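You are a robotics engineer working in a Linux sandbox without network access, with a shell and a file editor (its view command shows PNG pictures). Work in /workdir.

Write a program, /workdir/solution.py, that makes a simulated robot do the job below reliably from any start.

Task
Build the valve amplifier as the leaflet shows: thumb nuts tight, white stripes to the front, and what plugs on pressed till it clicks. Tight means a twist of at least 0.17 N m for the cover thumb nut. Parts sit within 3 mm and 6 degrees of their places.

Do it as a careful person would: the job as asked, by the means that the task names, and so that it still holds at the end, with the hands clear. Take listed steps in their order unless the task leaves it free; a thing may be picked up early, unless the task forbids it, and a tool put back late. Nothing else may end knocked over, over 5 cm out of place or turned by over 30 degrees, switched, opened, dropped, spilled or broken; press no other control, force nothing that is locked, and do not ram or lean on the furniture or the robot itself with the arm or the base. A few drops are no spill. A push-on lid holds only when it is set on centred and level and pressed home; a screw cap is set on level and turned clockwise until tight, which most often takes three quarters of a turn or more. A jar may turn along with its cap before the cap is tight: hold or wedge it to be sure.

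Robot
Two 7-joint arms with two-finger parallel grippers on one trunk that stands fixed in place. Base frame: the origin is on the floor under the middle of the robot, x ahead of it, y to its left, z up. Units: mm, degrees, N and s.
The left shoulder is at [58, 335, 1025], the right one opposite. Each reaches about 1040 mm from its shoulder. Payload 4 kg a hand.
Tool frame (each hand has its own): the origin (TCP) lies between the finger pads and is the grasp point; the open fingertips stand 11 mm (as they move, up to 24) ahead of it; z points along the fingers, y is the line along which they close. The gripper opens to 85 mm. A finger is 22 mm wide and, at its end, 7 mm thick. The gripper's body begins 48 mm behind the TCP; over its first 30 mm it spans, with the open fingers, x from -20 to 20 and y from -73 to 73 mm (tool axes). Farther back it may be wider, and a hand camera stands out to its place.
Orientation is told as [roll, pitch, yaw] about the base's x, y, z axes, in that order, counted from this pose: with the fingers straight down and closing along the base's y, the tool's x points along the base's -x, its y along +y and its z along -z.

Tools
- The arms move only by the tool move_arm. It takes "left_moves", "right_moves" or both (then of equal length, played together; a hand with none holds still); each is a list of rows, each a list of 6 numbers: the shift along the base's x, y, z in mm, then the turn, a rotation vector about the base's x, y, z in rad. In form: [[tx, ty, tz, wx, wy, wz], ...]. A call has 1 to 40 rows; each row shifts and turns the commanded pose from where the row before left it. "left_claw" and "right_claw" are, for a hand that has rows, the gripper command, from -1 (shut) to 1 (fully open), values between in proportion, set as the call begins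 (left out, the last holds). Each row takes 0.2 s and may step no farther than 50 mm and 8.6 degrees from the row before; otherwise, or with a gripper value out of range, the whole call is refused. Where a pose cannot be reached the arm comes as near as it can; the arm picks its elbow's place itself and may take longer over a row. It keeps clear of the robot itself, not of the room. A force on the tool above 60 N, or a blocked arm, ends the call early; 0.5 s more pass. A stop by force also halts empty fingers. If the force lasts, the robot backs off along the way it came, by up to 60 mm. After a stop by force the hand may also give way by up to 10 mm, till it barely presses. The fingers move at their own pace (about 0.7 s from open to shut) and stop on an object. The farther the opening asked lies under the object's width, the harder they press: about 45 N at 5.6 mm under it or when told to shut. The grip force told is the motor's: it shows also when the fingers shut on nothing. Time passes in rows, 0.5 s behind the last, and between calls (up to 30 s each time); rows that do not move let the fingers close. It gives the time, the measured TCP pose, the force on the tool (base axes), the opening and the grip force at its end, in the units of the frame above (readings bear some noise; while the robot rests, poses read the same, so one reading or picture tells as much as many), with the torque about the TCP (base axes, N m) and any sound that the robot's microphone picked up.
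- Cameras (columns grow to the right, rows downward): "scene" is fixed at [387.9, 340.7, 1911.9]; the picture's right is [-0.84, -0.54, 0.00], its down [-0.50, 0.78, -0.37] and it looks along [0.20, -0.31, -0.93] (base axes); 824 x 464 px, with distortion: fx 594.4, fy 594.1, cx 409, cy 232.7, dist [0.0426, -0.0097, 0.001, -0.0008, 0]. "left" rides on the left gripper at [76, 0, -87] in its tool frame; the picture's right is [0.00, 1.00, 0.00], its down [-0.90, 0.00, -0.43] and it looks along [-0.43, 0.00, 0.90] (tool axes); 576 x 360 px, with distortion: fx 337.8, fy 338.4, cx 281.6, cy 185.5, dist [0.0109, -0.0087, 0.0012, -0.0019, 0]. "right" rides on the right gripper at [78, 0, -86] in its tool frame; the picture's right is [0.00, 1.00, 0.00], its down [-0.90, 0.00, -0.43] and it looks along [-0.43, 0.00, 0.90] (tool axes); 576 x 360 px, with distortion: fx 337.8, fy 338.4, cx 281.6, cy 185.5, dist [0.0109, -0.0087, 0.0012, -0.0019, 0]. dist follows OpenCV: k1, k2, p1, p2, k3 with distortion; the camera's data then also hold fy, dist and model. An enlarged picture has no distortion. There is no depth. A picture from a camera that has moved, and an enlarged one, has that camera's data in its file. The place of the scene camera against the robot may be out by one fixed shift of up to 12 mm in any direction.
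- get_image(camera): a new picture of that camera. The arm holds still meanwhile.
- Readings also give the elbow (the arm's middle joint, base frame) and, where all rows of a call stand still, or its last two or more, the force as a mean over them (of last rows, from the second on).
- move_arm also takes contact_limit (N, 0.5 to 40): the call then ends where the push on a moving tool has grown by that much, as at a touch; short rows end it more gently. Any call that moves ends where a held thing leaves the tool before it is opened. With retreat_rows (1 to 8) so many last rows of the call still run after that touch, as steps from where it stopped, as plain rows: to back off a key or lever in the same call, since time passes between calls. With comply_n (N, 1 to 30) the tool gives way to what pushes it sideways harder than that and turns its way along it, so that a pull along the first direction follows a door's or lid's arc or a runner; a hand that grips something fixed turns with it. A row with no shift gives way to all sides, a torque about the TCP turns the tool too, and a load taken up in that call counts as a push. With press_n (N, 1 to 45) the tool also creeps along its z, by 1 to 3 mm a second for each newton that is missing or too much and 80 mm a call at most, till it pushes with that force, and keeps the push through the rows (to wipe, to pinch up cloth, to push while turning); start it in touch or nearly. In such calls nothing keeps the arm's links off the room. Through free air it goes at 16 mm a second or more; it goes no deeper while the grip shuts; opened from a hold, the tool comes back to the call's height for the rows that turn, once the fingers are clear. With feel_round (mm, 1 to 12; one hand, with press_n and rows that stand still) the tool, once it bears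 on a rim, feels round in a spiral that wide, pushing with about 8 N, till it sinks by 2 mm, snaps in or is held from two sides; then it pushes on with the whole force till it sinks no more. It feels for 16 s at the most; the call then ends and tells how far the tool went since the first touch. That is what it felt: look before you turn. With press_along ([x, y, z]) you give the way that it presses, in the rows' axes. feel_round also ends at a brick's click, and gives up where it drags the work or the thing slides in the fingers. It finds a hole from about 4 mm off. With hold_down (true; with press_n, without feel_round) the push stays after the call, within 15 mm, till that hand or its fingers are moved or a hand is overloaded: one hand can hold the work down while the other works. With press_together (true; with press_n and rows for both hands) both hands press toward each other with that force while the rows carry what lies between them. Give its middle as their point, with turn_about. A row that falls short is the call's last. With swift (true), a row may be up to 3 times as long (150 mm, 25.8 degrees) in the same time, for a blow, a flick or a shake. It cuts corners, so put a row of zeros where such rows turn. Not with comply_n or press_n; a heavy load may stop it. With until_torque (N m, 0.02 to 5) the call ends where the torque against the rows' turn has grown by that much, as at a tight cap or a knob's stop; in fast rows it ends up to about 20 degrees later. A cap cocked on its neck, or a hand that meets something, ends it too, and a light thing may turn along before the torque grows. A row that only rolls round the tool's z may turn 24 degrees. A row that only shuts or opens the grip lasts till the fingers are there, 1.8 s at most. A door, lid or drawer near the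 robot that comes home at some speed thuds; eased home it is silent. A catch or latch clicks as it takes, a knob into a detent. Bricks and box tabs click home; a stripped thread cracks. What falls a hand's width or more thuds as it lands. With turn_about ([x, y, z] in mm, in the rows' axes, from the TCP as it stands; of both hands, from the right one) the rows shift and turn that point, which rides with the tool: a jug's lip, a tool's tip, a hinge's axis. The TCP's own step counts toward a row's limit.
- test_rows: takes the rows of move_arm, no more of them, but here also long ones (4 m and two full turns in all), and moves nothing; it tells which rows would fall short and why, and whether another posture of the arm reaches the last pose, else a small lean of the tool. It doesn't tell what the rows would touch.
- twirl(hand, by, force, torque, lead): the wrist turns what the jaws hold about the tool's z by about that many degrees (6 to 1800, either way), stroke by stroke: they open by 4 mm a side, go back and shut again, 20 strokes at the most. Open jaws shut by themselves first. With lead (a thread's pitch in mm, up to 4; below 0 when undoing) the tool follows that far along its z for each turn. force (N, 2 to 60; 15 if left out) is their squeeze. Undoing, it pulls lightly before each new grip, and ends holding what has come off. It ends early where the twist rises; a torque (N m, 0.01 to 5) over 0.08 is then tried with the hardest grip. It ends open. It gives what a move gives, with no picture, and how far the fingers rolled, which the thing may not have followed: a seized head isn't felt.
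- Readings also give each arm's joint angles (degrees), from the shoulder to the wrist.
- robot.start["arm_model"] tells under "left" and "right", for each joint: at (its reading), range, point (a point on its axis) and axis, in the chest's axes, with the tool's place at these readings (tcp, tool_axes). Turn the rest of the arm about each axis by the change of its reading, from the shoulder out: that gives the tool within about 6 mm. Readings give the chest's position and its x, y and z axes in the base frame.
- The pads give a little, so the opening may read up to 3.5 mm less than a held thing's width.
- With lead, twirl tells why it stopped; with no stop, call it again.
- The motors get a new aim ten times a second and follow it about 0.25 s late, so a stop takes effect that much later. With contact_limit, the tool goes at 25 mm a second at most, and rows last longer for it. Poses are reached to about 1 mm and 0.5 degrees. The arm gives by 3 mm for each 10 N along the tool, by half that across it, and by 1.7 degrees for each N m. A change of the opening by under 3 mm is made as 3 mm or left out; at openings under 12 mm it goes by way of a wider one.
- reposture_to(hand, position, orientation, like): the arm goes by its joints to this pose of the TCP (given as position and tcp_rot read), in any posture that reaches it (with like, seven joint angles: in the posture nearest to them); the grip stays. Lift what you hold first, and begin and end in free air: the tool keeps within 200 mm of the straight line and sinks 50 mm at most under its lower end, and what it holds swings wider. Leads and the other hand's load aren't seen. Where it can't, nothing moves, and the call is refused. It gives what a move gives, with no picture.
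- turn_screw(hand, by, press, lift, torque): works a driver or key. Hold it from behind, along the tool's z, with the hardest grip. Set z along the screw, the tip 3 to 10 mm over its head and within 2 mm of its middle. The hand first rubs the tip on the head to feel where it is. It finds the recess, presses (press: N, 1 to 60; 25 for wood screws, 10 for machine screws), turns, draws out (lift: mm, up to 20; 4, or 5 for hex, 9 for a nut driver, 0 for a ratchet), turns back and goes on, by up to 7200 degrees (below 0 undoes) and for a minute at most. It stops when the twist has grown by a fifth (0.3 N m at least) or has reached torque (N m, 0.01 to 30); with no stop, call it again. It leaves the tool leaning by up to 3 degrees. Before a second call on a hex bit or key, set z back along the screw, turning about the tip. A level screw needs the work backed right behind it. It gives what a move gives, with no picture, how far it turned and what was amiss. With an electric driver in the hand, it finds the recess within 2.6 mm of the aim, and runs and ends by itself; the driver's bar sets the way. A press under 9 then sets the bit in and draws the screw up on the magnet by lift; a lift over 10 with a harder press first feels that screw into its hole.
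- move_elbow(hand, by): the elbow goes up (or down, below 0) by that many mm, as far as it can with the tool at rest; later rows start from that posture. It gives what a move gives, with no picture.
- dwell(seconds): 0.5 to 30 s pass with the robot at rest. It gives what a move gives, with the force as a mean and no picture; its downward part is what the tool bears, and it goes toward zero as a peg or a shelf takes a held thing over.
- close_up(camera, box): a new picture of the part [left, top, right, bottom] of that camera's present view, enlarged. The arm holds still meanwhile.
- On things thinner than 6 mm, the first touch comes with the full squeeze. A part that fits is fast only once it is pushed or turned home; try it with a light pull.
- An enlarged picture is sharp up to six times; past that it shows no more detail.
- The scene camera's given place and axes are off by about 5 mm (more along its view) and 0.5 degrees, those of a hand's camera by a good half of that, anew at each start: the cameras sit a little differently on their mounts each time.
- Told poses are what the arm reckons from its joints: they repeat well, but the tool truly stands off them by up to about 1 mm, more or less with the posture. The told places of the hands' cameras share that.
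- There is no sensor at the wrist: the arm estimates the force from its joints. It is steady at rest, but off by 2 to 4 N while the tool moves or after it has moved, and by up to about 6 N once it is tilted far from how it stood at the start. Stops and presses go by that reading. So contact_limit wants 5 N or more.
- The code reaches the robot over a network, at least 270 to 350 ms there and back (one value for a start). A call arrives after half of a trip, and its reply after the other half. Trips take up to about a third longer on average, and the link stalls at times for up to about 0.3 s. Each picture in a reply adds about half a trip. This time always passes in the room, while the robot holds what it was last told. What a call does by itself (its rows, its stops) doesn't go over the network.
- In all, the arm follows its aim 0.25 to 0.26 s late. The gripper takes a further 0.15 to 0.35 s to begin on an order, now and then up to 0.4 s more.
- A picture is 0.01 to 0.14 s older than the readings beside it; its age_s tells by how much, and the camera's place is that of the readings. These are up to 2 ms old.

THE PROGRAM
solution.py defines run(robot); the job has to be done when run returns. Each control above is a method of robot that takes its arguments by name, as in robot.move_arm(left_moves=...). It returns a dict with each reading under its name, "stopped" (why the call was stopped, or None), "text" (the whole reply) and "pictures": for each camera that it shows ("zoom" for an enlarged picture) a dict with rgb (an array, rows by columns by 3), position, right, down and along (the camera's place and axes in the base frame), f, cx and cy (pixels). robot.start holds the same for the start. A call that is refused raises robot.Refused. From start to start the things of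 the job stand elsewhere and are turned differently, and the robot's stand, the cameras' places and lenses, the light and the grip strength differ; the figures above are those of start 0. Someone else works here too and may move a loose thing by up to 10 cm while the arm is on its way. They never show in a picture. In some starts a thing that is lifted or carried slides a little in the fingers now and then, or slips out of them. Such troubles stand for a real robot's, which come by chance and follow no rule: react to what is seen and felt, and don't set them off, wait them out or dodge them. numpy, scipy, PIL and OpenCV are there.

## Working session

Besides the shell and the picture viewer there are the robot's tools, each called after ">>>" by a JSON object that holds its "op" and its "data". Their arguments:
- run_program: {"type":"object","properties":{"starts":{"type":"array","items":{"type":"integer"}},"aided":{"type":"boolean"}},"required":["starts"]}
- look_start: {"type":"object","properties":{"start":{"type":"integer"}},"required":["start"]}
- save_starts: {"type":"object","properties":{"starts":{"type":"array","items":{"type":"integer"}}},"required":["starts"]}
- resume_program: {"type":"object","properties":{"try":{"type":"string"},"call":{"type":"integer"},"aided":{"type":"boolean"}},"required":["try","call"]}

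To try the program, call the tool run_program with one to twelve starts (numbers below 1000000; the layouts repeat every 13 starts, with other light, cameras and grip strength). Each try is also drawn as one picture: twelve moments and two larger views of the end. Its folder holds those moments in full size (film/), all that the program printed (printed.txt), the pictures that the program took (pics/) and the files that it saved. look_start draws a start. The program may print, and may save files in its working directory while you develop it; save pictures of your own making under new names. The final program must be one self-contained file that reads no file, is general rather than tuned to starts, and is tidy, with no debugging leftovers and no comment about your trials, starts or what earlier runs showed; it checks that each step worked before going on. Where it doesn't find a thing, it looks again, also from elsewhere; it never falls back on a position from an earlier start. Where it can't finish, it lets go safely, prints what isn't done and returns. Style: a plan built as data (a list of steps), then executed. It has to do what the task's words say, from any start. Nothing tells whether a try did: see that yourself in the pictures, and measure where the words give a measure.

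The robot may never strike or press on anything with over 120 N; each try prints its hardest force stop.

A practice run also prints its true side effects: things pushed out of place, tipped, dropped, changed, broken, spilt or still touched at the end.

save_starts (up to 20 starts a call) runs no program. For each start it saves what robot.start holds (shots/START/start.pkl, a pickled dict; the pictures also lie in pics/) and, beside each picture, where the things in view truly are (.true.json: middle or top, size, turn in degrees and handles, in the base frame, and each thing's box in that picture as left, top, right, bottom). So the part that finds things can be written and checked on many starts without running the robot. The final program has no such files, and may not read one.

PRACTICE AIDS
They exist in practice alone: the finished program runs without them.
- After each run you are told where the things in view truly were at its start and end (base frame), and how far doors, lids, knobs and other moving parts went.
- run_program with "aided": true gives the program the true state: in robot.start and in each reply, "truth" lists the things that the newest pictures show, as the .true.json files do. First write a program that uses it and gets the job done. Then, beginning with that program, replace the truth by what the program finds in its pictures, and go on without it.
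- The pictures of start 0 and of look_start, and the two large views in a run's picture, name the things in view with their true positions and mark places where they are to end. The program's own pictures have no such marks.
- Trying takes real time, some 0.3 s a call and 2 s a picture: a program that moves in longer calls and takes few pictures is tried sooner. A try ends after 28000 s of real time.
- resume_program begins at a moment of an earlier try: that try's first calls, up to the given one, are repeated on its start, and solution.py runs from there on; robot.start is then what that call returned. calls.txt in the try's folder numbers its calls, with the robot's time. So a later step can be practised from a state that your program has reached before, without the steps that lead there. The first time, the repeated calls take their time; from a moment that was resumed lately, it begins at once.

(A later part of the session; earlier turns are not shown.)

```bash
cd /workdir; cat src/10_geom.py src/20_shape.py src/30_parts.py
```

```text
import functools
import heapq
import itertools
import re
from dataclasses import dataclass, replace

import cv2
import numpy as np
from scipy import ndimage
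from scipy.spatial.transform import Rotation

# ---------------------------------------------------------------------------
# Poses: 4 x 4 matrices, in mm and degrees
# ---------------------------------------------------------------------------

X, Y, Z = np.eye(3)


def unit(v):
    v = np.asarray(v, float)
    return v / np.maximum(np.linalg.norm(v, axis=-1, keepdims=True), 1e-12)


def pose(rotation=None, position=(0, 0, 0)):
    T = np.eye(4)
    if rotation is not None:
        T[:3, :3] = rotation
    T[:3, 3] = position
    return T


def shift(*offset):
    return pose(None, offset[0] if len(offset) == 1 else offset)


def raised(T, height):
    return shift(height * Z) @ T


def turn(axis, degrees, about=(0, 0, 0)):
    R = cv2.Rodrigues(unit(axis) * np.radians(degrees))[0]
    return pose(R, about - R @ about)


def twist(step, about):
    """The motion of a shift step[:3] and a rotation vector step[3:] about a point."""
    R = cv2.Rodrigues(np.asarray(step[3:], float))[0]
    return pose(R, about - R @ about + step[:3])


def inverse(T):
    return pose(T[:3, :3].T, -T[:3, :3].T @ T[:3, 3])


def apply(T, points):
    return np.asarray(points, float) @ T[:3, :3].T + T[:3, 3]


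def carried(poses, points):
    """These points of a frame, at each of its poses."""
    poses = np.asarray(poses, np.float32)
    return points.astype(np.float32) @ poses[:, :3, :3].swapaxes(1, 2) + poses[:, None, :3, 3]


def rotvec(R):
    return Rotation.from_matrix(R).as_rotvec()


def motion(A, B, about):
    """The shift of a point and the rotation vector that take pose A to pose B."""
    moved = B @ inverse(A)
    return np.r_[apply(moved, about) - about, rotvec(moved[:3, :3])]


def angle_between(A, B):
    return np.degrees(np.linalg.norm(rotvec(A[:3, :3] @ B[:3, :3].T)))


def distance(A, B):
    return np.linalg.norm(A[:3, 3] - B[:3, 3])


def wrap(degrees, period=360):
    return (degrees + period / 2) % period - period / 2


def heading(v):
    return np.degrees(np.arctan2(v[1], v[0]))


def direction(bearing, slant):
    """The unit vector that leans from the upright by the slant, toward this bearing."""
    return (turn(Z, bearing) @ turn(Y, slant))[:3, 2]


def lean(T):
    """How far the z axis of a pose is off the upright."""
    return np.degrees(np.arccos(np.clip(T[2, 2], -1, 1)))


# ---------------------------------------------------------------------------
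# Shapes: turned profiles, boxes and painted marks
# ---------------------------------------------------------------------------

# How each material may look, the commonest look first (then in shade or in glare): its colour in an
# evenly exposed picture, and how much its brightness and its two hues vary.
LOOKS = {
    "mat": [(168, 143, 103, .13, .025, .03), (110, 92, 66, .22, .03, .035), (56, 46, 33, .3, .04, .05)],
    "table": [(165, 94, 60, .16, .05, .04), (190, 133, 99, .13, .07, .04), (100, 56, 38, .3, .07, .05)],
    "plate": [(218, 207, 156, .1, .025, .045), (170, 153, 102, .2, .03, .04)],
    "wall": [(159, 147, 97, .23, .03, .045)],
    "cheek": [(115, 80, 54, .25, .05, .045)],
    "china": [(238, 238, 225, .1, .03, .035)],
    "china side": [(186, 178, 149, .16, .035, .065)],
    "hole": [(24, 23, 17, .47, .14, .14)],
    "groove": [(85, 80, 72, .35, .035, .035), (168, 168, 157, .22, .03, .03)],
    "mark": [(205, 110, 100, .2, .15, .05)],
    "iron": [(76, 69, 59, .27, .05, .09), (154, 63, 15, .2, .1, .12)],
    "steel": [(172, 167, 146, .25, .045, .09)],
    "green top": [(76, 106, 91, .13, .065, .03)],
    "green": [(46, 64, 52, .22, .1, .04)],
    "brass": [(174, 139, 57, .17, .04, .07)],
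    "brass side": [(100, 67, 23, .22, .06, .12)],
    "orange": [(211, 131, 62, .18, .09, .1)],
    "black": [(44, 36, 26, .32, .06, .1), (56, 53, 50, .38, .04, .04)],
    "stripe": [(215, 212, 200, .2, .05, .06)],
    "blue": [(62, 102, 172, .23, .11, .1), (121, 134, 166, .27, .08, .1)],
    "lid": [(224, 227, 221, .13, .04, .05)],
    "red": [(142, 44, 29, .25, .16, .08)],
    "brown": [(78, 45, 24, .3, .07, .07)],
    "glass": [(100, 94, 82, .38, .04, .05), (95, 62, 42, .3, .15, .06)],
    "mirror": [(120, 122, 121, .42, .035, .035), (62, 50, 40, .32, .09, .08)],
    "wood top": [(228, 209, 157, .11, .03, .045)],
    "wood": [(139, 109, 68, .26, .04, .045)],
    "bore": [(85, 62, 32, .33, .05, .06)],
    "gloss": [(47, 44, 41, .15, .035, .03), (125, 105, 85, .4, .08, .1)],
    "pins": [(91, 83, 73, .45, .06, .06)],
    "finger": [(45, 44, 44, .5, .06, .06)],
    "rubber": [(30, 29, 29, .3, .06, .06)],
    "pad": [(140, 135, 135, .3, .06, .06)],
}
MATERIAL = {name: index for index, name in enumerate(LOOKS)}
PALETTE = np.float32([looks[0][:3] for looks in LOOKS.values()])
SHINY = np.array([name in ("steel", "mirror", "glass", "finger", "lid", "gloss", "pins") for name in LOOKS])


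class Shape:
    """A solid in its own frame, which can be traced by rays and gives its edges.

    lathes: ((x, y), profile); a profile is r, z, material, r, z, ... and runs upward on the outside.
    boxes: (low corner, high corner, side material, top material).
    marks: thin boxes of paint, as (low corner, high corner, material).
    """

    def __init__(self, lathes=(), boxes=(), marks=()):
        self.lathes, self.boxes, self.marks = list(lathes), list(boxes), list(marks)
        bands = [(*centre, *profile[i:i + 2], *profile[i + 3:i + 5], MATERIAL[profile[i + 2]])
                 for centre, profile in self.lathes for i in range(0, len(profile) - 2, 3)]
        self.bands = np.array(bands, float).reshape(-1, 7)
        blocks = self.boxes + [(low, high, paint, paint) for low, high, paint in self.marks]
        self.blocks = np.array([(*low, *high, MATERIAL[side], MATERIAL[top])
                                for low, high, side, top in blocks], float).reshape(-1, 8)
        x, y, r0, z0, r1, z1, _ = self.bands.T
        r = np.maximum(r0, r1)
        self.low = np.vstack([np.c_[x - r, y - r, np.minimum(z0, z1)], self.blocks[:, :3]]).min(0)
        self.high = np.vstack([np.c_[x + r, y + r, np.maximum(z0, z1)], self.blocks[:, 3:6]]).max(0)
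        self.middle = (self.low + self.high) / 2
        self.radius = np.linalg.norm(self.high - self.low) / 2
        lows, highs = self.blocks[:, :3], self.blocks[:, 3:6]
        self.bounds = np.vstack([np.c_[x, y, (z0 + z1) / 2, np.hypot(r, (z1 - z0) / 2)],  # a ball round each piece
                                 np.c_[(lows + highs) / 2, np.linalg.norm(highs - lows, axis=1) / 2]])
        self.drums = self._drums()

    def plain(self):
        """The same without its marks."""
        return Shape(self.lathes, self.boxes) if self.marks else self

    def _drums(self):
        """Upright cylinders (x, y, r, bottom, top) that enclose the turned parts."""
        drums = []
        for x, y, r0, z0, r1, z1, _ in self.bands:
            if z1 > z0:
                r = max(r0, r1)
                if drums and drums[-1][:2] == [x, y] and abs(drums[-1][2] - r) < 1.5 and drums[-1][4] >= z0:
                    drums[-1][2], drums[-1][4] = max(drums[-1][2], r), z1
                else:
                    drums.append([x, y, r, z0, z1])
        return np.array(drums, float).reshape(-1, 5)

    def gap(self, points):
        """The distance from each point to the solid, below zero inside it."""
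        p = points[:, None, :]
        x, y, r, bottom, top = self.drums.T
        outside = np.stack([np.hypot(p[..., 0] - x, p[..., 1] - y) - r,
                            np.maximum(bottom - p[..., 2], p[..., 2] - top)], -1)
        boxes = self.blocks[:len(self.boxes)]
        gaps = [np.linalg.norm(np.maximum(d, 0), axis=-1) + np.minimum(d.max(-1), 0)
                for d in (outside, np.maximum(boxes[:, :3] - p, p - boxes[:, 3:6]))]
        return np.hstack(gaps).min(1)

    @functools.lru_cache(maxsize=None)
    def skin(self, spacing):
        """Points spread over the surface, with their normals, materials and areas."""
        points, normals, materials, areas = [], [], [], []

        def spread(length, least=1):
            count = max(least, int(round(length / spacing)))
            return (np.arange(count) + 0.5) / count

        for x, y, r0, z0, r1, z1, material in self.bands:
            length = np.hypot(r1 - r0, z1 - z0)
            steps = spread(length)
            for ring, s in enumerate(steps):
                r = r0 + s * (r1 - r0)
                a = 2 * np.pi * spread(2 * np.pi * r, 4) + 2.4 * ring
                points.append(np.c_[x + r * np.cos(a), y + r * np.sin(a), z0 + s * (z1 - z0) + 0 * a])
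                normals.append(np.c_[(z1 - z0) * np.cos(a), (z1 - z0) * np.sin(a), r0 - r1 + 0 * a] / length)
                materials.append(np.full(len(a), material))
                areas.append(np.full(len(a), 2 * np.pi * r * length / len(a) / len(steps)))
        for block, axis, end in itertools.product(self.blocks[:len(self.boxes)], range(3), (0, 1)):
            size = block[3:6] - block[:3]
            grid = np.array(list(itertools.product(*(spread(size[k]) if k != axis else [end] for k in range(3)))))
            points.append(block[:3] + size * grid)
            normals.append(np.tile(np.eye(3)[axis] * (2 * end - 1), (len(grid), 1)))
            materials.append(np.full(len(grid), block[7] if (axis, end) == (2, 1) else block[6]))
            areas.append(np.full(len(grid), size.prod() / size[axis] / len(grid)))
        points, normals = np.vstack(points), np.vstack(normals)
        bare = np.ones(len(points), bool) if not (self.boxes and self.lathes) else self.gap(points + normals) > -0.5
        return points[bare], normals[bare], np.concatenate(materials).astype(int)[bare], np.concatenate(areas)[bare]

    @functools.lru_cache(maxsize=None)
    def hull(self, spacing):
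        """Points on the surface and along its edges, to test for collisions."""
        points = np.vstack([self.skin(spacing)[0], self.edges(self.middle, spacing)[0]])
        points = points[self.gap(points) > -1]
        return points[np.unique(np.round(points / (0.6 * spacing)), axis=0, return_index=True)[1]]

    def trace(self, eye, rays):
        """The distance along each ray to the surface (inf for a miss), and the material there."""
        to_middles = self.bounds[:, :3] - eye
        met = (rays @ to_middles.T) ** 2 > np.sum(to_middles ** 2, 1) - self.bounds[:, 3] ** 2
        ray, piece = np.nonzero(met[:, :len(self.bands)])
        box_ray, box = np.nonzero(met[:, len(self.bands):])
        rays = np.where(np.abs(rays) < 1e-9, 1e-9, rays)
        with np.errstate(all="ignore"):
            (x, y, r0, z0, r1, z1, band_material), (dx, dy, dz) = self.bands[piece].T, rays[ray].T
            ox, oy, flat = eye[0] - x, eye[1] - y, z1 == z0
            slope = (r1 - r0) / np.where(flat, 1, z1 - z0)
            r_eye = r0 + slope * (eye[2] - z0)
            a, b = dx * dx + dy * dy - (slope * dz) ** 2, ox * dx + oy * dy - r_eye * slope * dz
            root = np.sqrt(b * b - a * (ox * ox + oy * oy - r_eye ** 2))
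            t = np.where(flat, (z0 - eye[2]) / dz, (-b - np.sign(z1 - z0) * root) / a)
            r, z = np.hypot(ox + t * dx, oy + t * dy), eye[2] + t * dz
            t[~np.where(flat, (r - r0) * (r - r1) <= 0, (z - z0) * (z - z1) <= 0)] = np.inf
        blocks = self.blocks[box].T
        ends = (blocks[:6].reshape(2, 3, -1) - eye[:, None]) / rays[box_ray].T
        enter, leave = np.minimum(*ends), np.maximum(*ends)
        t_box = functools.reduce(np.maximum, enter)
        t_box[t_box > functools.reduce(np.minimum, leave)] = np.inf
        ray, t = np.concatenate([ray, box_ray]), np.concatenate([t, t_box])
        materials = np.concatenate([band_material, np.where(enter[2] == t_box, blocks[7], blocks[6])])
        hits = np.flatnonzero((t > 0) & (t < np.inf))
        hits = hits[np.argsort(-t[hits])]  # the nearest is written last
        depth, material = np.full(len(rays), np.inf), np.full(len(rays), -1)
        depth[ray[hits]], material[ray[hits]] = t[hits], materials[hits]
        return depth, material

    def edges(self, eye, spacing):
        """Points on the creases and on the outline as seen from the eye, with their tangents."""
        points, tangents = [], []

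        def along(length):
            count = max(1, int(round(length / spacing)))
            return (np.arange(count) + 0.5) / count

        for x, y, r in {(x, y, (r, z)) for x, y, r0, z0, r1, z1, _ in self.bands
                        for r, z in ((r0, z0), (r1, z1)) if r > 0}:
            r, z = r
            a = 2 * np.pi * along(max(2 * np.pi * r, 12 * spacing))
            points.append(np.c_[x + r * np.cos(a), y + r * np.sin(a), z + 0 * a])
            tangents.append(np.c_[-np.sin(a), np.cos(a), 0 * a])
        for x, y, r0, z0, r1, z1, _ in self.bands:
            if z1 - z0 < 1.5:
                continue
            s = along(np.hypot(r1 - r0, z1 - z0))
            r, z, slope = r0 + s * (r1 - r0), z0 + s * (z1 - z0), (r1 - r0) / (z1 - z0)
            cosine = (r0 + slope * (eye[2] - z0)) / max(np.hypot(eye[0] - x, eye[1] - y), 1e-6)
            if abs(cosine) < 1:
                for a in np.arctan2(eye[1] - y, eye[0] - x) + np.array([-1, 1]) * np.arccos(cosine):
                    points.append(np.c_[x + r * np.cos(a), y + r * np.sin(a), z])
                    tangents.append(np.tile(unit([slope * np.cos(a), slope * np.sin(a), 1]), (len(s), 1)))
        for block in self.blocks:
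            low, size = block[:3], block[3:6] - block[:3]
            for axis, corner in itertools.product(range(3), itertools.product((0, 1), repeat=2)):
                across = np.insert(np.array(corner, float), axis, 0)
                if size[axis] > 1 and not np.any((size < 1) & (across == 1)):
                    direction = np.eye(3)[axis]
                    points.append(low + size * (across + np.outer(along(size[axis]), direction)))
                    tangents.append(np.tile(direction, (len(points[-1]), 1)))
        return np.vstack(points), np.vstack(tangents)


@dataclass(eq=False)
class Body:
    """A shape at a pose in the base frame."""
    shape: Shape
    pose: np.ndarray

    @property
    def middle(self):
        return apply(self.pose, self.shape.middle)

    def gap(self, points):
        return self.shape.gap(apply(inverse(self.pose), points))


def trace(bodies, eye, rays):
    """For each ray: the distance to the first body met, its material and its number (-1 for none)."""
    depth, material, owner = np.full(len(rays), np.inf), np.full(len(rays), -1), np.full(len(rays), -1)
    for number, body in enumerate(bodies):
        to_middle = body.middle - eye
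        near = np.flatnonzero(to_middle @ to_middle - (rays @ to_middle) ** 2 < body.shape.radius ** 2)
        if len(near):
            t, m = body.shape.trace(apply(inverse(body.pose), eye), rays[near] @ body.pose[:3, :3])
            closer = t < depth[near]
            depth[near[closer]], material[near[closer]], owner[near[closer]] = t[closer], m[closer], number
    return depth, material, owner


# ---------------------------------------------------------------------------
# The kit. Each part has its origin in the face that it sits on, z up and its stripe toward -y.
# The chassis has its origin in the middle of its plate, and its front toward -y.
# ---------------------------------------------------------------------------

TABLE_HEIGHT = 750.0  # about; the chassis tells it more closely
PLATE_HEIGHT = 50.0
MAT_THICKNESS = 11.0
SOCKET_HEIGHT = 12.0
RING_HEIGHT = 15.0
STUD_TOP = 61.0

FILTER_SOCKETS = [(-52, 62), (52, 62)]
RECTIFIER_SOCKETS = [(0, -12)]
POWER_SOCKETS = [(-122, -12), (-61, -12), (61, -12), (122, -12)]
DRIVER_SOCKETS = [(-122, -74), (122, -74)]
SOCKETS = FILTER_SOCKETS + RECTIFIER_SOCKETS + POWER_SOCKETS + DRIVER_SOCKETS
STUDS = [(-118, 62), (118, 62)]
FUSE_HOLDER = (0, 62)
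SHAFTS = [(-58, -72), (0, -72), (58, -72)]

CHASSIS = Shape(
    lathes=[(c, (16.5, 0, "china side", 16.5, 12, "china", 10.3, 12, "groove", 0, 12)) for c in SOCKETS]
    + [(FUSE_HOLDER, (8.6, 0, "black", 8.6, 22.5, "iron", 4.7, 22.5, "hole", 0, 22.5))]
    + [(c, (3, 43.5, "steel", 3, 60, "steel", 2, STUD_TOP, "steel", 0, STUD_TOP)) for c in STUDS]
    + [(c, (5.7, 0, "steel", 5.7, 2, "steel", 2.9, 2, "steel", 2.9, 15.5, "steel", 2, 16.5, "steel", 0, 16.5))
       for c in SHAFTS],
    boxes=[((-149.7, -104.7, -PLATE_HEIGHT), (149.7, 104.7, 0), "wall", "plate"),
           ((149.7, -106, -PLATE_HEIGHT), (162, 106, 0.3), "cheek", "cheek"),
           ((-162, -106, -PLATE_HEIGHT), (-149.7, 106, 0.3), "cheek", "cheek")]
    + [((x - 22.5, y - 22.5, 0), (x + 22.5, y + 22.5, 43.5), "iron", "iron") for x, y in STUDS],
    marks=[((x - 1, y - 15.7, 12), (x + 1, y - 11.7, 12.05), "mark") for x, y in SOCKETS])


def octal_base(paint):
    return 0, -12, paint, 4, -12, paint, 4, -9.5, "pins", 9.5, -9.5, "pins", 9.5, 0, paint, 15.3, 0, paint, 15.3, 20


def valve(paint, radius, height):
    dome = [(radius, height - 13), (0.84 * radius, height - 6.5), (0.5 * radius, height - 2), (0.1 * radius, height)]
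    profile = (*octal_base(paint), "glass", min(radius, 14), 20, "glass", radius, 30, "glass",
               *dome[0], "mirror", *dome[1], "mirror", *dome[2], "mirror", *dome[3], "mirror", 0, height)
    return Shape([((0, 0), profile)], marks=[((-2, -15.4, 1), (2, -15.3, 19.5), "stripe")])


RECTIFIER, POWER_VALVE, DRIVER = valve("black", 18, 91), valve("brown", 14, 77), valve("red", 13, 57)
CAPACITOR = Shape([((0, 0), (*octal_base("black"), "blue", 14.9, 20.2, "blue", 14.9, 57,
                             "blue", 13.3, 59, "blue", 11.5, 59, "lid", 0, 59))],
                  marks=[((-2, -15.4, 1), (2, -15.3, 55), "stripe")])
COVER = Shape([((0, 0), (4.5, 49.05, "hole", 0, 49.05))], [((-28.1, -28.1, 0), (28.1, 28.1, 49), "green", "green top")])
NUT = Shape([((0, 0), (0, 0, "hole", 3, 0, "brass", 7, 0, "brass side", 7, 5, "brass", 12.4, 5, "brass side",
                       12.4, 14, "brass", 3, 14, "hole", 0, 14))])
FUSE = Shape([((0, 0), (0, -20, "steel", 3.2, -20, "steel", 3.2, 0, "orange", 9, 0, "orange", 9, 13,
                        "orange", 8, 14, "orange", 0, 14))])
KNOB = Shape([((0, 0), (0, 0, "hole", 4, 0, "black", 13, 0, "black", 13, 17.8, "gloss", 12, 18.8, "gloss", 0, 18.8))],
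             marks=[((-1.1, -13.1, 1.2), (1.1, -13, 17.8), "stripe"), ((-1.1, -12, 18.8), (1.1, -1.5, 18.85), "stripe")])
RING = Shape([((0, 0), (18, 0, "wood", 18, RING_HEIGHT, "wood top", 11, RING_HEIGHT, "bore", 11, 0, "mat", 0, 0))])
FUSE_STAND = Shape([((0, 0), (11.8, 0, "wood", 11.8, 21, "wood top", 4.5, 21, "hole", 0, 21))])


@dataclass(eq=False)
class Kind:
    """A kind of thing: its shape, how it comes to rest, and how it goes onto the chassis."""
    name: str
    shape: Shape
    count: int
    radius: float = 0.0  # of the drum on which it lies on its side
    seats: tuple = ()  # its poses on the chassis
    entry: float = 0.0  # how high over its seat it stands if it misses
    gate: float = 0.0  # once it is lower than this, it has gone in
    home: float = 0.0  # how high over its seat it then comes to rest, till it is made fast
    period: int = 15  # the least turn after which it looks the same, as far as the planner cares
    plug: bool = False  # stands upright only in a ring
    clicks: bool = True

    @property
    def striped(self):
        return bool(self.shape.marks)

    @property
    def least_gain(self):
        return 1.5 * self.shape.radius ** 2

    def standing(self, yaw=0.0):
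        return turn(Z, yaw) @ shift(0, 0, RING_HEIGHT if self.plug else FUSE_STAND.high[2] * (self.shape is FUSE))

    def lying(self, yaw):
        return shift(0, 0, self.radius) @ turn(Z, yaw) @ turn(Y, 90) @ shift(-self.shape.middle[2] * Z)

    def rests(self):
        """Its poses on level ground, with its middle over the origin."""
        if self.shape is COVER:
            return [self.standing(yaw) for yaw in range(0, 90, 15)]
        on_its_head = [shift(self.shape.high[2] * Z) @ turn(Y, 180)] * (self.shape is FUSE)
        return [self.standing(), *on_its_head, *(self.lying(yaw) for yaw in range(0, 360, 15) if self.radius)]


def seats(places, height):
    return tuple(shift(x, y, height) for x, y in places)


def plug_kind(name, shape, radius, sockets):
    return Kind(name, shape, len(sockets), radius, seats(sockets, SOCKET_HEIGHT), 12, 6.5, 2.5, period=360, plug=True)


KINDS = {kind.name: kind for kind in (
    Kind("cover", COVER, 2, 28.1, seats(STUDS, 0), entry=44, gate=3, period=90, clicks=False),
    Kind("thumb nut", NUT, 2, 12.2, seats(STUDS, 49), entry=12, gate=9, home=6, clicks=False),
    Kind("fuse carrier", FUSE, 1, 9, seats([FUSE_HOLDER], 22.5), entry=20, gate=16, home=2.5),
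    plug_kind("capacitor", CAPACITOR, 15.1, FILTER_SOCKETS),
    plug_kind("rectifier", RECTIFIER, 17.5, RECTIFIER_SOCKETS),
    plug_kind("power valve", POWER_VALVE, 15, POWER_SOCKETS),
    plug_kind("driver valve", DRIVER, 15, DRIVER_SOCKETS),
    Kind("knob", KNOB, 3, 13, seats(SHAFTS, 3), entry=13.5, gate=9, home=1.7, period=360),
    Kind("ring", RING, 9), Kind("fuse stand", FUSE_STAND, 1))}


def fingertip(width):
    """How far the fingertips stand ahead of the TCP at this opening."""
    return np.sqrt(57.15 ** 2 - (width / 2 - 5.7) ** 2) - 32.6


def pad_edges(width):
    """The light edges of the finger pads, as the hand's camera sees them, against the dark of the fingers."""
    half, tip = width / 2, fingertip(width)
    return Shape(boxes=[((10, -200, -200), (10.7, 200, 200), "rubber", "rubber")],
                 marks=[((10.7, y, tip - 38), (10.75, y + 5.1, tip - 4.1), "pad") for y in (half + 1.7, -half - 6.8)])


@functools.lru_cache(maxsize=None)
def gripper(width):
    """The hand and its wrist in the tool frame, at an opening in whole mm."""
    half, tip, shut = width / 2, fingertip(width), 1 - width / 85
    knuckle = np.array([half + 7, tip - 45])
    corner = np.array([half + 25, tip - 51])
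    links = [((12.7, -77.6), knuckle, 19.5, 5), (knuckle, corner, 13.5, 2),
             (corner, (62 - 4 * shut, 26 * shut - 90), 13.5, 4), ((62 - 4 * shut, 26 * shut - 90), (40, -85), 8, 2)]
    side = [((-11, half, tip - 38), (11, half + 7, tip)), ((-7.5, half + 7, tip - 45), (7.5, half + 13, tip - 6))]
    for start, end, depth, count in links:
        side += [((-depth, y - 6, z - 6), (depth, y + 6, z + 6)) for y, z in np.linspace(start, end, count + 1)]
    boxes = side + [((low[0], -high[1], low[2]), (high[0], -low[1], high[2])) for low, high in side]
    boxes += [((-15, -20, -62), (15, 20, -49)), ((-15, -33, -74), (15, 33, -62)), ((-20, -43, -100), (20, 43, -74)),
              ((-53, -17, -121), (-28, 17, -83)), ((67, -13, -116), (99, 13, -83)), ((38, -6, -126), (70, 6, -103)),
              ((30, -49, -170), (79, 49, -136))]
    barrel = (0, -370, "finger", 62, -370, "finger", 62, -255, "finger", 38, -255, "finger", 38, -98, "finger", 0, -98)
    return Shape([((0, 0), barrel)], [(low, high, "finger", "finger") for low, high in boxes])


@functools.lru_cache(maxsize=None)
def gripper_points(width):
    """Points on the hand, closest together at its fingertips."""
    zones = ((5, -20, 50), (11, -125, -20), (24, -400, -125))
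    hulls = [(gripper(width).hull(spacing), low, high) for spacing, low, high in zones]
    return np.vstack([points[(low < points[:, 2]) & (points[:, 2] <= high)] for points, low, high in hulls])
```

```bash
cd /workdir; cat src/40_view.py src/50_arm.py src/52_room.py
```

```text
# ---------------------------------------------------------------------------
# Pictures, and fitting a shape to its edges in them
# ---------------------------------------------------------------------------

class View:
    """A picture without distortion, and the pose of its camera (x right, y down, z ahead)."""

    def __init__(self, picture):
        self.hands, self.tool, self.width = [], None, None  # the hand that took it: as a body, and as its readings
        u, _, vt = np.linalg.svd(np.c_[picture["right"], picture["down"], picture["along"]])
        self.pose = self.told = pose(u @ vt, picture["position"])
        self.f, self.centre = picture["f"], np.array([picture["cx"], picture["cy"]])
        self.rgb = cv2.GaussianBlur(np.asarray(picture["rgb"], np.float32), (0, 0), 0.7)
        self.size, self.softer = np.array(self.rgb.shape[1::-1]), {}

    @property
    def eye(self):
        return self.pose[:3, 3]

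    def project(self, points):
        p = (np.asarray(points, float) - self.eye) @ self.pose[:3, :3]
        return p[..., :2] / np.maximum(p[..., 2:], 1e-3) * self.f + self.centre

    def rays(self, pixels):
        p = (np.asarray(pixels, float) - self.centre) / self.f
        return unit(np.concatenate([p, np.ones_like(p[..., :1])], -1) @ self.pose[:3, :3].T)

    def grain(self, points):
        """The size of a pixel in mm at these points."""
        return (np.asarray(points, float) - self.eye) @ self.pose[:3, 2] / self.f

    def shows(self, pixels, margin=2):
        return np.all((pixels >= margin) & (pixels <= self.size - 1 - margin), axis=-1)

    def holds(self, body):
        """Whether some of the body may be in the picture."""
        grain = self.grain(body.middle)
        return grain > 0 and self.shows(self.project(body.middle), -body.shape.radius / grain)

    def blurred(self, pixels):
        if pixels not in self.softer:
            self.softer[pixels] = cv2.GaussianBlur(self.rgb, (0, 0), pixels)
        return self.softer[pixels]

    def sample(self, pixels, image=None):
        image = self.rgb if image is None else image
        flat = np.asarray(pixels, np.float32).reshape(-1, 2)
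        padded = np.resize(flat, (-(-len(flat) // 1024), 1024, 2))
        values = cv2.remap(image, padded, None, cv2.INTER_LINEAR, borderMode=cv2.BORDER_REPLICATE)
        return values.reshape(-1, *image.shape[2:])[:len(flat)].reshape(*pixels.shape[:-1], *image.shape[2:])


class Outline:
    """The edges of a body that a view should show, with the change of colour expected across each."""

    def __init__(self, view, body, others, spacing):
        self.view = view
        local, tangents = body.shape.edges(apply(inverse(body.pose), view.eye), spacing)
        points = apply(body.pose, local)
        keep = view.shows(view.project(points), 4) & (view.grain(points) > 0)
        self.local, self.tangents = local[keep], tangents[keep]
        points, pixels, normals = self.at(body.pose)
        grain, reach = view.grain(points), np.linalg.norm(points - view.eye, axis=1)
        beside = normals * np.maximum(0.3 / grain, 1.0)[:, None]
        (d0, m0, o0), (d1, m1, o1) = (trace([body, *others, *view.hands], view.eye, view.rays(pixels + side * beside))
                                      for side in (-1, 1))
        slack = 2.5 + 3 * grain
        own = ((o0 == 0) & (np.abs(d0 - reach) < slack + 2)) | ((o1 == 0) & (np.abs(d1 - reach) < slack + 2))
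        hidden = ((o0 != 0) & (d0 < reach - 2)) | ((o1 != 0) & (d1 < reach - 2)) | (np.minimum(d0, d1) < reach - slack - 3)
        step = PALETTE[m1] - PALETTE[m0]
        vague = SHINY[m0] | SHINY[m1] | (m0 < 0) | (m1 < 0)
        clear = (m0 != m1) & (vague | (np.linalg.norm(step, axis=1) > 30))
        sides = np.c_[m0, m1]
        unsure = np.isin(sides, [MATERIAL["glass"], MATERIAL["pins"]]).any(1) & ((o0 != o1) | SHINY[sides].all(1))
        keep = own & ~hidden & clear & ~unsure
        self.local, self.tangents = self.local[keep], self.tangents[keep]
        self.step, self.vague = unit(step[keep]), (vague | (np.abs(step.mean(1)) < 20))[keep]
        self.strength = np.where(vague, 26, np.clip(0.25 * np.linalg.norm(step, axis=1), 13, 26))[keep]

    def at(self, T):
        """The edge points with the body at this pose, their pixels and their normals in the picture."""
        points = apply(T, self.local)
        pixels = self.view.project(points)
        along = unit(self.view.project(points + 0.1 * self.tangents @ T[:3, :3].T) - pixels)
        return points, pixels, np.c_[-along[:, 1], along[:, 0]]

    def responses(self, T, reach):
        """How much the picture looks like each edge, at offsets (mm) across it."""
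        points, pixels, normals = self.at(T)
        grain = self.view.grain(points)
        pitch = max(np.median(grain) * 0.7, reach / 25)
        count = int(np.ceil(reach / pitch)) + 3
        offsets = np.arange(-count, count + 1) * pitch
        spots = pixels[:, None] + normals[:, None] * (offsets / grain[:, None])[..., None]
        along = np.c_[normals[:, 1], -normals[:, 0]][:, None]
        colours = sum(self.view.sample(spots + k * along) for k in (-1.5, 0, 1.5)) / 3
        change = (colours[:, 4:] - colours[:, :-4] + colours[:, 3:-1] - colours[:, 1:-3]) / 1.5
        signed = np.maximum(np.einsum("ijk,ik->ij", change, self.step), 0)
        response = np.where(self.vague[:, None], 0.7 * np.linalg.norm(change, axis=2), signed)
        return offsets[2:-2], response * self.view.shows(spots[:, 2:-2])

    def measure(self, T, reach):
        """For each edge point: the offset (mm) of the likeliest edge nearby, and its weight."""
        offsets, response = self.responses(T, reach)
        inner = response[:, 1:-1]
        peak = (inner >= response[:, :-2]) & (inner > response[:, 2:])
        merit = peak * inner / (inner + 60) * np.exp(-0.5 * (offsets[1:-1] / reach) ** 2)
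        rows, best = np.arange(len(response)), merit.argmax(1) + 1
        before, here, after = (response[rows, best + k] for k in (-1, 0, 1))
        fraction = np.clip(0.5 * (after - before) / np.maximum(2 * here - before - after, 1e-6), -0.5, 0.5)
        weight = np.clip(1.3 * here / self.strength - 0.3, 0, 1) * (merit.max(1) > 0)
        return offsets[best] + fraction * (offsets[1] - offsets[0]), weight

    def jacobian(self, T, about):
        """How each edge point moves across its edge (mm) with a shift, and a turn about a point."""
        points, pixels, normals = self.at(T)
        slant = -np.sum(normals * (pixels - self.view.centre), axis=1) / self.view.f
        across = np.c_[normals, slant] @ self.view.pose[:3, :3].T
        return np.c_[across, np.cross(points - about, across)]


@dataclass
class Fit:
    pose: np.ndarray
    support: float = 0.0  # the share of the expected edges that were seen
    count: int = 0  # how many edge points were seen
    information: np.ndarray = None  # inverse covariance of the pose, about the shape's middle


def belief(shifts, turns, axes=np.eye(3)):
    """The inverse covariance of a pose with these deviations (mm, degrees) along and about the axes."""
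    frame = np.kron(np.eye(2), axes)
    return frame @ np.diag(1 / np.r_[np.broadcast_to(shifts, 3), np.radians(np.broadcast_to(turns, 3))] ** 2) @ frame.T


def fit_edges(views, body, prior, others=(), reaches=(3, 2, 1, 0.6), spacing=2.0):
    """Moves a body till its edges lie on those of the pictures. The others may hide it or lie behind it."""
    T, start, about = body.pose, body.pose, body.middle
    views = [view for view in views if view.holds(body)]
    fit = Fit(T)
    for reach in reaches:
        outlines = [Outline(view, Body(body.shape, T), others, spacing) for view in views]
        outlines = [outline for outline in outlines if len(outline.local) > 3]
        if not outlines:
            return Fit(T)
        for _ in range(2):
            rows, offsets, weights, noise = [], [], [], []
            for outline in outlines:
                grain = np.median(outline.view.grain(apply(T, outline.local)))
                offset, weight = outline.measure(T, max(reach, 1.5 * grain))
                rows.append(outline.jacobian(T, about))
                offsets.append(offset)
                weights.append(weight)
                noise.append(np.full(len(offset), max(0.15, 0.5 * grain)))
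            J, offsets, weights, noise = np.vstack(rows), *map(np.concatenate, (offsets, weights, noise))
            so_far, step = motion(start, T, about), np.zeros(6)
            for scale in (reach, reach / 2, reach / 3, reach / 4):
                misfit = (offsets - J @ step) / np.maximum(scale, noise)
                w = weights / (1 + misfit ** 2) ** 2 / (3 * np.maximum(noise, scale / 2)) ** 2
                information = J.T @ (J * w[:, None])
                step = np.linalg.solve(information + prior, J.T @ (w * offsets) - prior @ so_far)
            T = twist(step, about) @ T
        seen = weights * (np.abs(offsets - J @ step) < 3 * noise)
        fit = Fit(T, seen.sum() / len(seen), int(seen.sum()), information)
    return fit


def slide_to_edges(views, body, motions, others=(), blur=1.0):
    """The pose, out of those that these small motions give, whose edges show best. blur is in mm."""
    poses = np.asarray(motions) @ body.pose
    scores = np.zeros(len(poses))
    for view in (view for view in views if view.holds(body)):
        outline = Outline(view, body, others, max(2.0, body.shape.radius / 30))
        if len(outline.local) > 3:
            points, _, normals = outline.at(body.pose)
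            soft = max(1, blur / np.median(view.grain(points)))
            image = view.blurred(round(2 * soft) / 2)
            pixels = view.project(carried(poses, outline.local))
            change = view.sample(pixels + soft * normals, image) - view.sample(pixels - soft * normals, image)
            response = np.where(outline.vague, 0.7 * np.linalg.norm(change, axis=2), np.sum(change * outline.step, 2))
            scores += np.sum(np.tanh(response / 40) * view.shows(pixels), 1)
    return poses[scores.argmax()] if scores.any() else body.pose


def lattice(reach, pitch, axes=np.eye(3)):
    """Shifts on a grid, up to the reach along each of the axes."""
    steps = [np.arange(-(r // pitch), r // pitch + 1) * pitch for r in np.broadcast_to(reach, 3)]
    return np.array([shift(axes @ offset) for offset in itertools.product(*steps)])


# ---------------------------------------------------------------------------
# The arms' kinematics
# ---------------------------------------------------------------------------

FINGERS_DOWN = np.diag([-1.0, 1.0, -1.0])


def tool_pose(position, yaw=0.0, tilt=0.0):
    """Fingers down, then tilted so that the wrist comes over to the camera's side, then turned."""
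    return shift(position) @ turn(Z, yaw) @ turn(Y, -tilt) @ pose(FINGERS_DOWN)


def swing(a, b):
    """The rotation vector of the shortest turn from one direction to another."""
    axis = np.cross(a, b)
    return unit(axis) * np.arctan2(np.linalg.norm(axis), a @ b)


def blend(A, B, long_way=False, step=45.0, step_angle=8.2):
    """Evenly spaced poses from A (left out) to B: the z axis swings over while the tool rolls about it."""
    over = swing(A[:3, 2], B[:3, 2])
    roll = np.radians(heading((cv2.Rodrigues(over)[0] @ A[:3, :3]).T @ B[:3, 0]))
    roll -= np.copysign(2 * np.pi, roll) * long_way
    degrees = np.degrees(np.hypot(np.linalg.norm(over), roll))
    count = max(1, int(np.ceil(max(distance(A, B) / step, degrees / step_angle))))
    return [pose(cv2.Rodrigues(s * over)[0] @ A[:3, :3] @ cv2.Rodrigues(s * roll * Z)[0],
                 A[:3, 3] + s * (B[:3, 3] - A[:3, 3])) for s in np.arange(1, count + 1) / count]


def euler_zyz(R):
    """Both sets of z-y-z angles (degrees) of these rotations, along a new first axis."""
    a = np.stack([np.arctan2(R[..., 1, 2], R[..., 0, 2]), np.arccos(np.clip(R[..., 2, 2], -1, 1)),
                  np.arctan2(R[..., 2, 1], -R[..., 2, 0])], -1)
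    return np.degrees(np.stack([a, a * [1, -1, 1] + [np.pi, 0, np.pi]]))


class Kinematics:
    """A seven-joint arm: ball shoulder, elbow, ball wrist."""

    def __init__(self, model, chest):
        self.points, self.axes = apply(chest, model["point"]), np.array(model["axis"]) @ chest[:3, :3].T
        self.tool = chest @ pose(np.transpose(model["tool_axes"]), model["tcp"])
        for i in reversed(range(7)):  # undo the joints, which leaves the arm stretched upward
            back = turn(self.axes[i], -model["at"][i], self.points[i])
            self.points[i + 1:] = apply(back, self.points[i + 1:])
            self.axes[i + 1:] = self.axes[i + 1:] @ back[:3, :3].T
            self.tool = back @ self.tool
        self.signs = np.sign(self.axes.sum(1))
        self.limits = np.array(model["range"], float)
        self.shoulder = self.points[1]
        self.upper, self.fore, self.hand = np.diff([*self.points[[1, 3, 5], 2], self.tool[2, 3]])

    def forward(self, q):
        """The tool's pose, the Jacobian (mm and rad per rad) and the elbow at these joint angles."""
        T, points, axes = np.eye(4), np.zeros((7, 3)), np.zeros((7, 3))
        for i in range(7):
            points[i], axes[i] = apply(T, self.points[i]), T[:3, :3] @ self.axes[i]
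            T = T @ turn(self.axes[i], q[i], self.points[i])
        T = T @ self.tool
        return T, np.vstack([np.cross(axes, T[:3, 3] - points).T, axes.T]), points[3]

    def ease(self, q, elbow):
        """How far (degrees) a posture is from joint stops, a straight elbow or wrist, and the table."""
        stops = np.minimum(q - self.limits[:, 0], self.limits[:, 1] - q).min(-1)
        return np.minimum.reduce([stops, q[..., 3] - 12, np.abs(q[..., 5]) - 4, (elbow[..., 2] - 1020) / 5])

    def follow(self, q, path):
        """The joint angles at the end of a path that is followed with the least motion, and the least ease."""
        q, least = np.array(q, float), np.inf
        weights = np.r_[1, 1, 1, 300, 300, 300]
        for goal in path:
            for _ in range(6):
                T, J, elbow = self.forward(q)
                error = weights * np.r_[goal[:3, 3] - T[:3, 3], rotvec(goal[:3, :3] @ T[:3, :3].T)]
                if np.linalg.norm(error) < 1.5:
                    break
                J = J * weights[:, None]
                q += np.degrees(J.T @ np.linalg.solve(J @ J.T + 100 * np.eye(6), error))
            else:
                return q, -90.0
            least = min(least, self.ease(q, elbow))
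        return q, least

    def postures(self, goals):
        """For each goal: joint angles for a range of elbow places and both wrist flips, and their ease."""
        goals = np.asarray(goals)
        to_wrist = goals[:, :3, 3] - self.hand * goals[:, :3, 2] - self.shoulder
        span = np.linalg.norm(to_wrist, axis=1)[:, None, None]
        line = unit(to_wrist)[:, None]
        side = unit(np.cross(Z, line))
        swivel = np.radians(np.arange(-84, 85, 12))[:, None]
        out = np.cross(line, side) * np.cos(swivel) + side * np.sin(swivel)
        cosine = np.clip((span ** 2 + self.upper ** 2 - self.fore ** 2) / (2 * span * self.upper), -1, 1)
        upper = line * cosine + out * np.sqrt(1 - cosine ** 2)
        fore = unit(to_wrist[:, None] - self.upper * upper)
        hinge = np.cross(out, line)
        frame = [np.stack([np.cross(hinge, link), hinge, link], -1) for link in (upper, fore)]
        bend = np.degrees(np.arccos(np.clip(np.sum(upper * fore, -1), -1, 1)))[..., None]
        wrist = euler_zyz(frame[1].swapaxes(-1, -2) @ (goals[:, :3, :3] @ self.tool[:3, :3].T)[:, None])
        trunk = np.concatenate([euler_zyz(frame[0])[0], bend], -1)
        q = wrap(np.concatenate([np.stack([trunk, trunk]), wrist], -1) * self.signs)
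        return q, self.ease(q, np.stack([self.shoulder + self.upper * upper] * 2))


# ---------------------------------------------------------------------------
# Free room: a height map of what stands on the table, and paths over it
# ---------------------------------------------------------------------------

CELL = 2.0
MAP_CORNER = np.array([300.0, -760.0])
MAP_SIZE = np.array([400, 760])
MAP_PLACES = MAP_CORNER + CELL * np.stack(np.indices(MAP_SIZE), -1)


def cells(points):
    index = np.clip(np.rint((points[..., :2] - MAP_CORNER) / CELL), 0, MAP_SIZE - 1).astype(np.intp)
    return index[..., 0], index[..., 1]


def disc(radius):
    reach = int(radius / CELL)
    return (np.hypot(*(np.indices((2 * reach + 1,) * 2) - reach)) <= radius / CELL).astype(np.uint8)


class Terrain:
    def __init__(self, ground, bodies=()):
        self.ground, self.maps = ground, {}
        self.things = np.zeros(MAP_SIZE, np.float32)
        for body in bodies:
            points = apply(body.pose, body.shape.skin(1.3)[0])
            np.maximum.at(self.things, cells(points), points[:, 2].astype(np.float32))

    def grown(self, margin):
        if margin not in self.maps:
            self.maps[margin] = np.maximum(cv2.dilate(self.things, disc(margin)) + 0.6 * margin, self.ground + 1)
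        return self.maps[margin]

    def depth(self, points, margin):
        """How far each point reaches into the ground, or into the margin around things."""
        return np.maximum(self.grown(margin)[cells(points)] - points[..., 2], 0)

    def headroom(self, poses, load):
        """How far each pose has to rise to take the load well over everything."""
        return self.depth(carried(poses, load) - 8 * Z, 12).max(1)

    def arch(self, A, B, load, long_way=False):
        """Rows from A to B in an arch that takes the load over everything."""
        line = np.array([A, *blend(A, B, long_way, step=8, step_angle=2.5)])
        floor = line[:, 2, 3] + self.headroom(line, load)
        floor[1:-1] = np.maximum(floor[1:-1], ndimage.maximum_filter1d(floor * (floor > line[:, 2, 3]), 5)[1:-1])
        line[:, 2, 3] = upper_hull(floor)
        corners = [[A, line[0]], line, [line[-1], B]]
        return [T for leg in corners if len(leg) > 2 or distance(*leg) > 1 or leg is line for T in thin_out(leg)]


def upper_hull(heights):
    """The lowest curve over these heights that has no dip."""
    index = np.arange(len(heights))
    corners = [0]
    while corners[-1] < index[-1]:
        last = corners[-1]
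        corners.append(last + 1 + int(np.argmax((heights[last + 1:] - heights[last]) / (index[last + 1:] - last))))
    return np.interp(index, corners, heights[corners])


def thin_out(line):
    """As few rows as follow this dense line of poses."""
    dense = [line[0]] + [T for A, B in zip(line, line[1:]) for T in blend(A, B, step=8, step_angle=1.4)]
    rows, last = [], dense[0]
    for here, after in zip(dense[1:], dense[2:]):
        if distance(last, after) > 47 or angle_between(last, after) > 8.4:
            rows.append(last := here)
    return rows + [dense[-1]]
```

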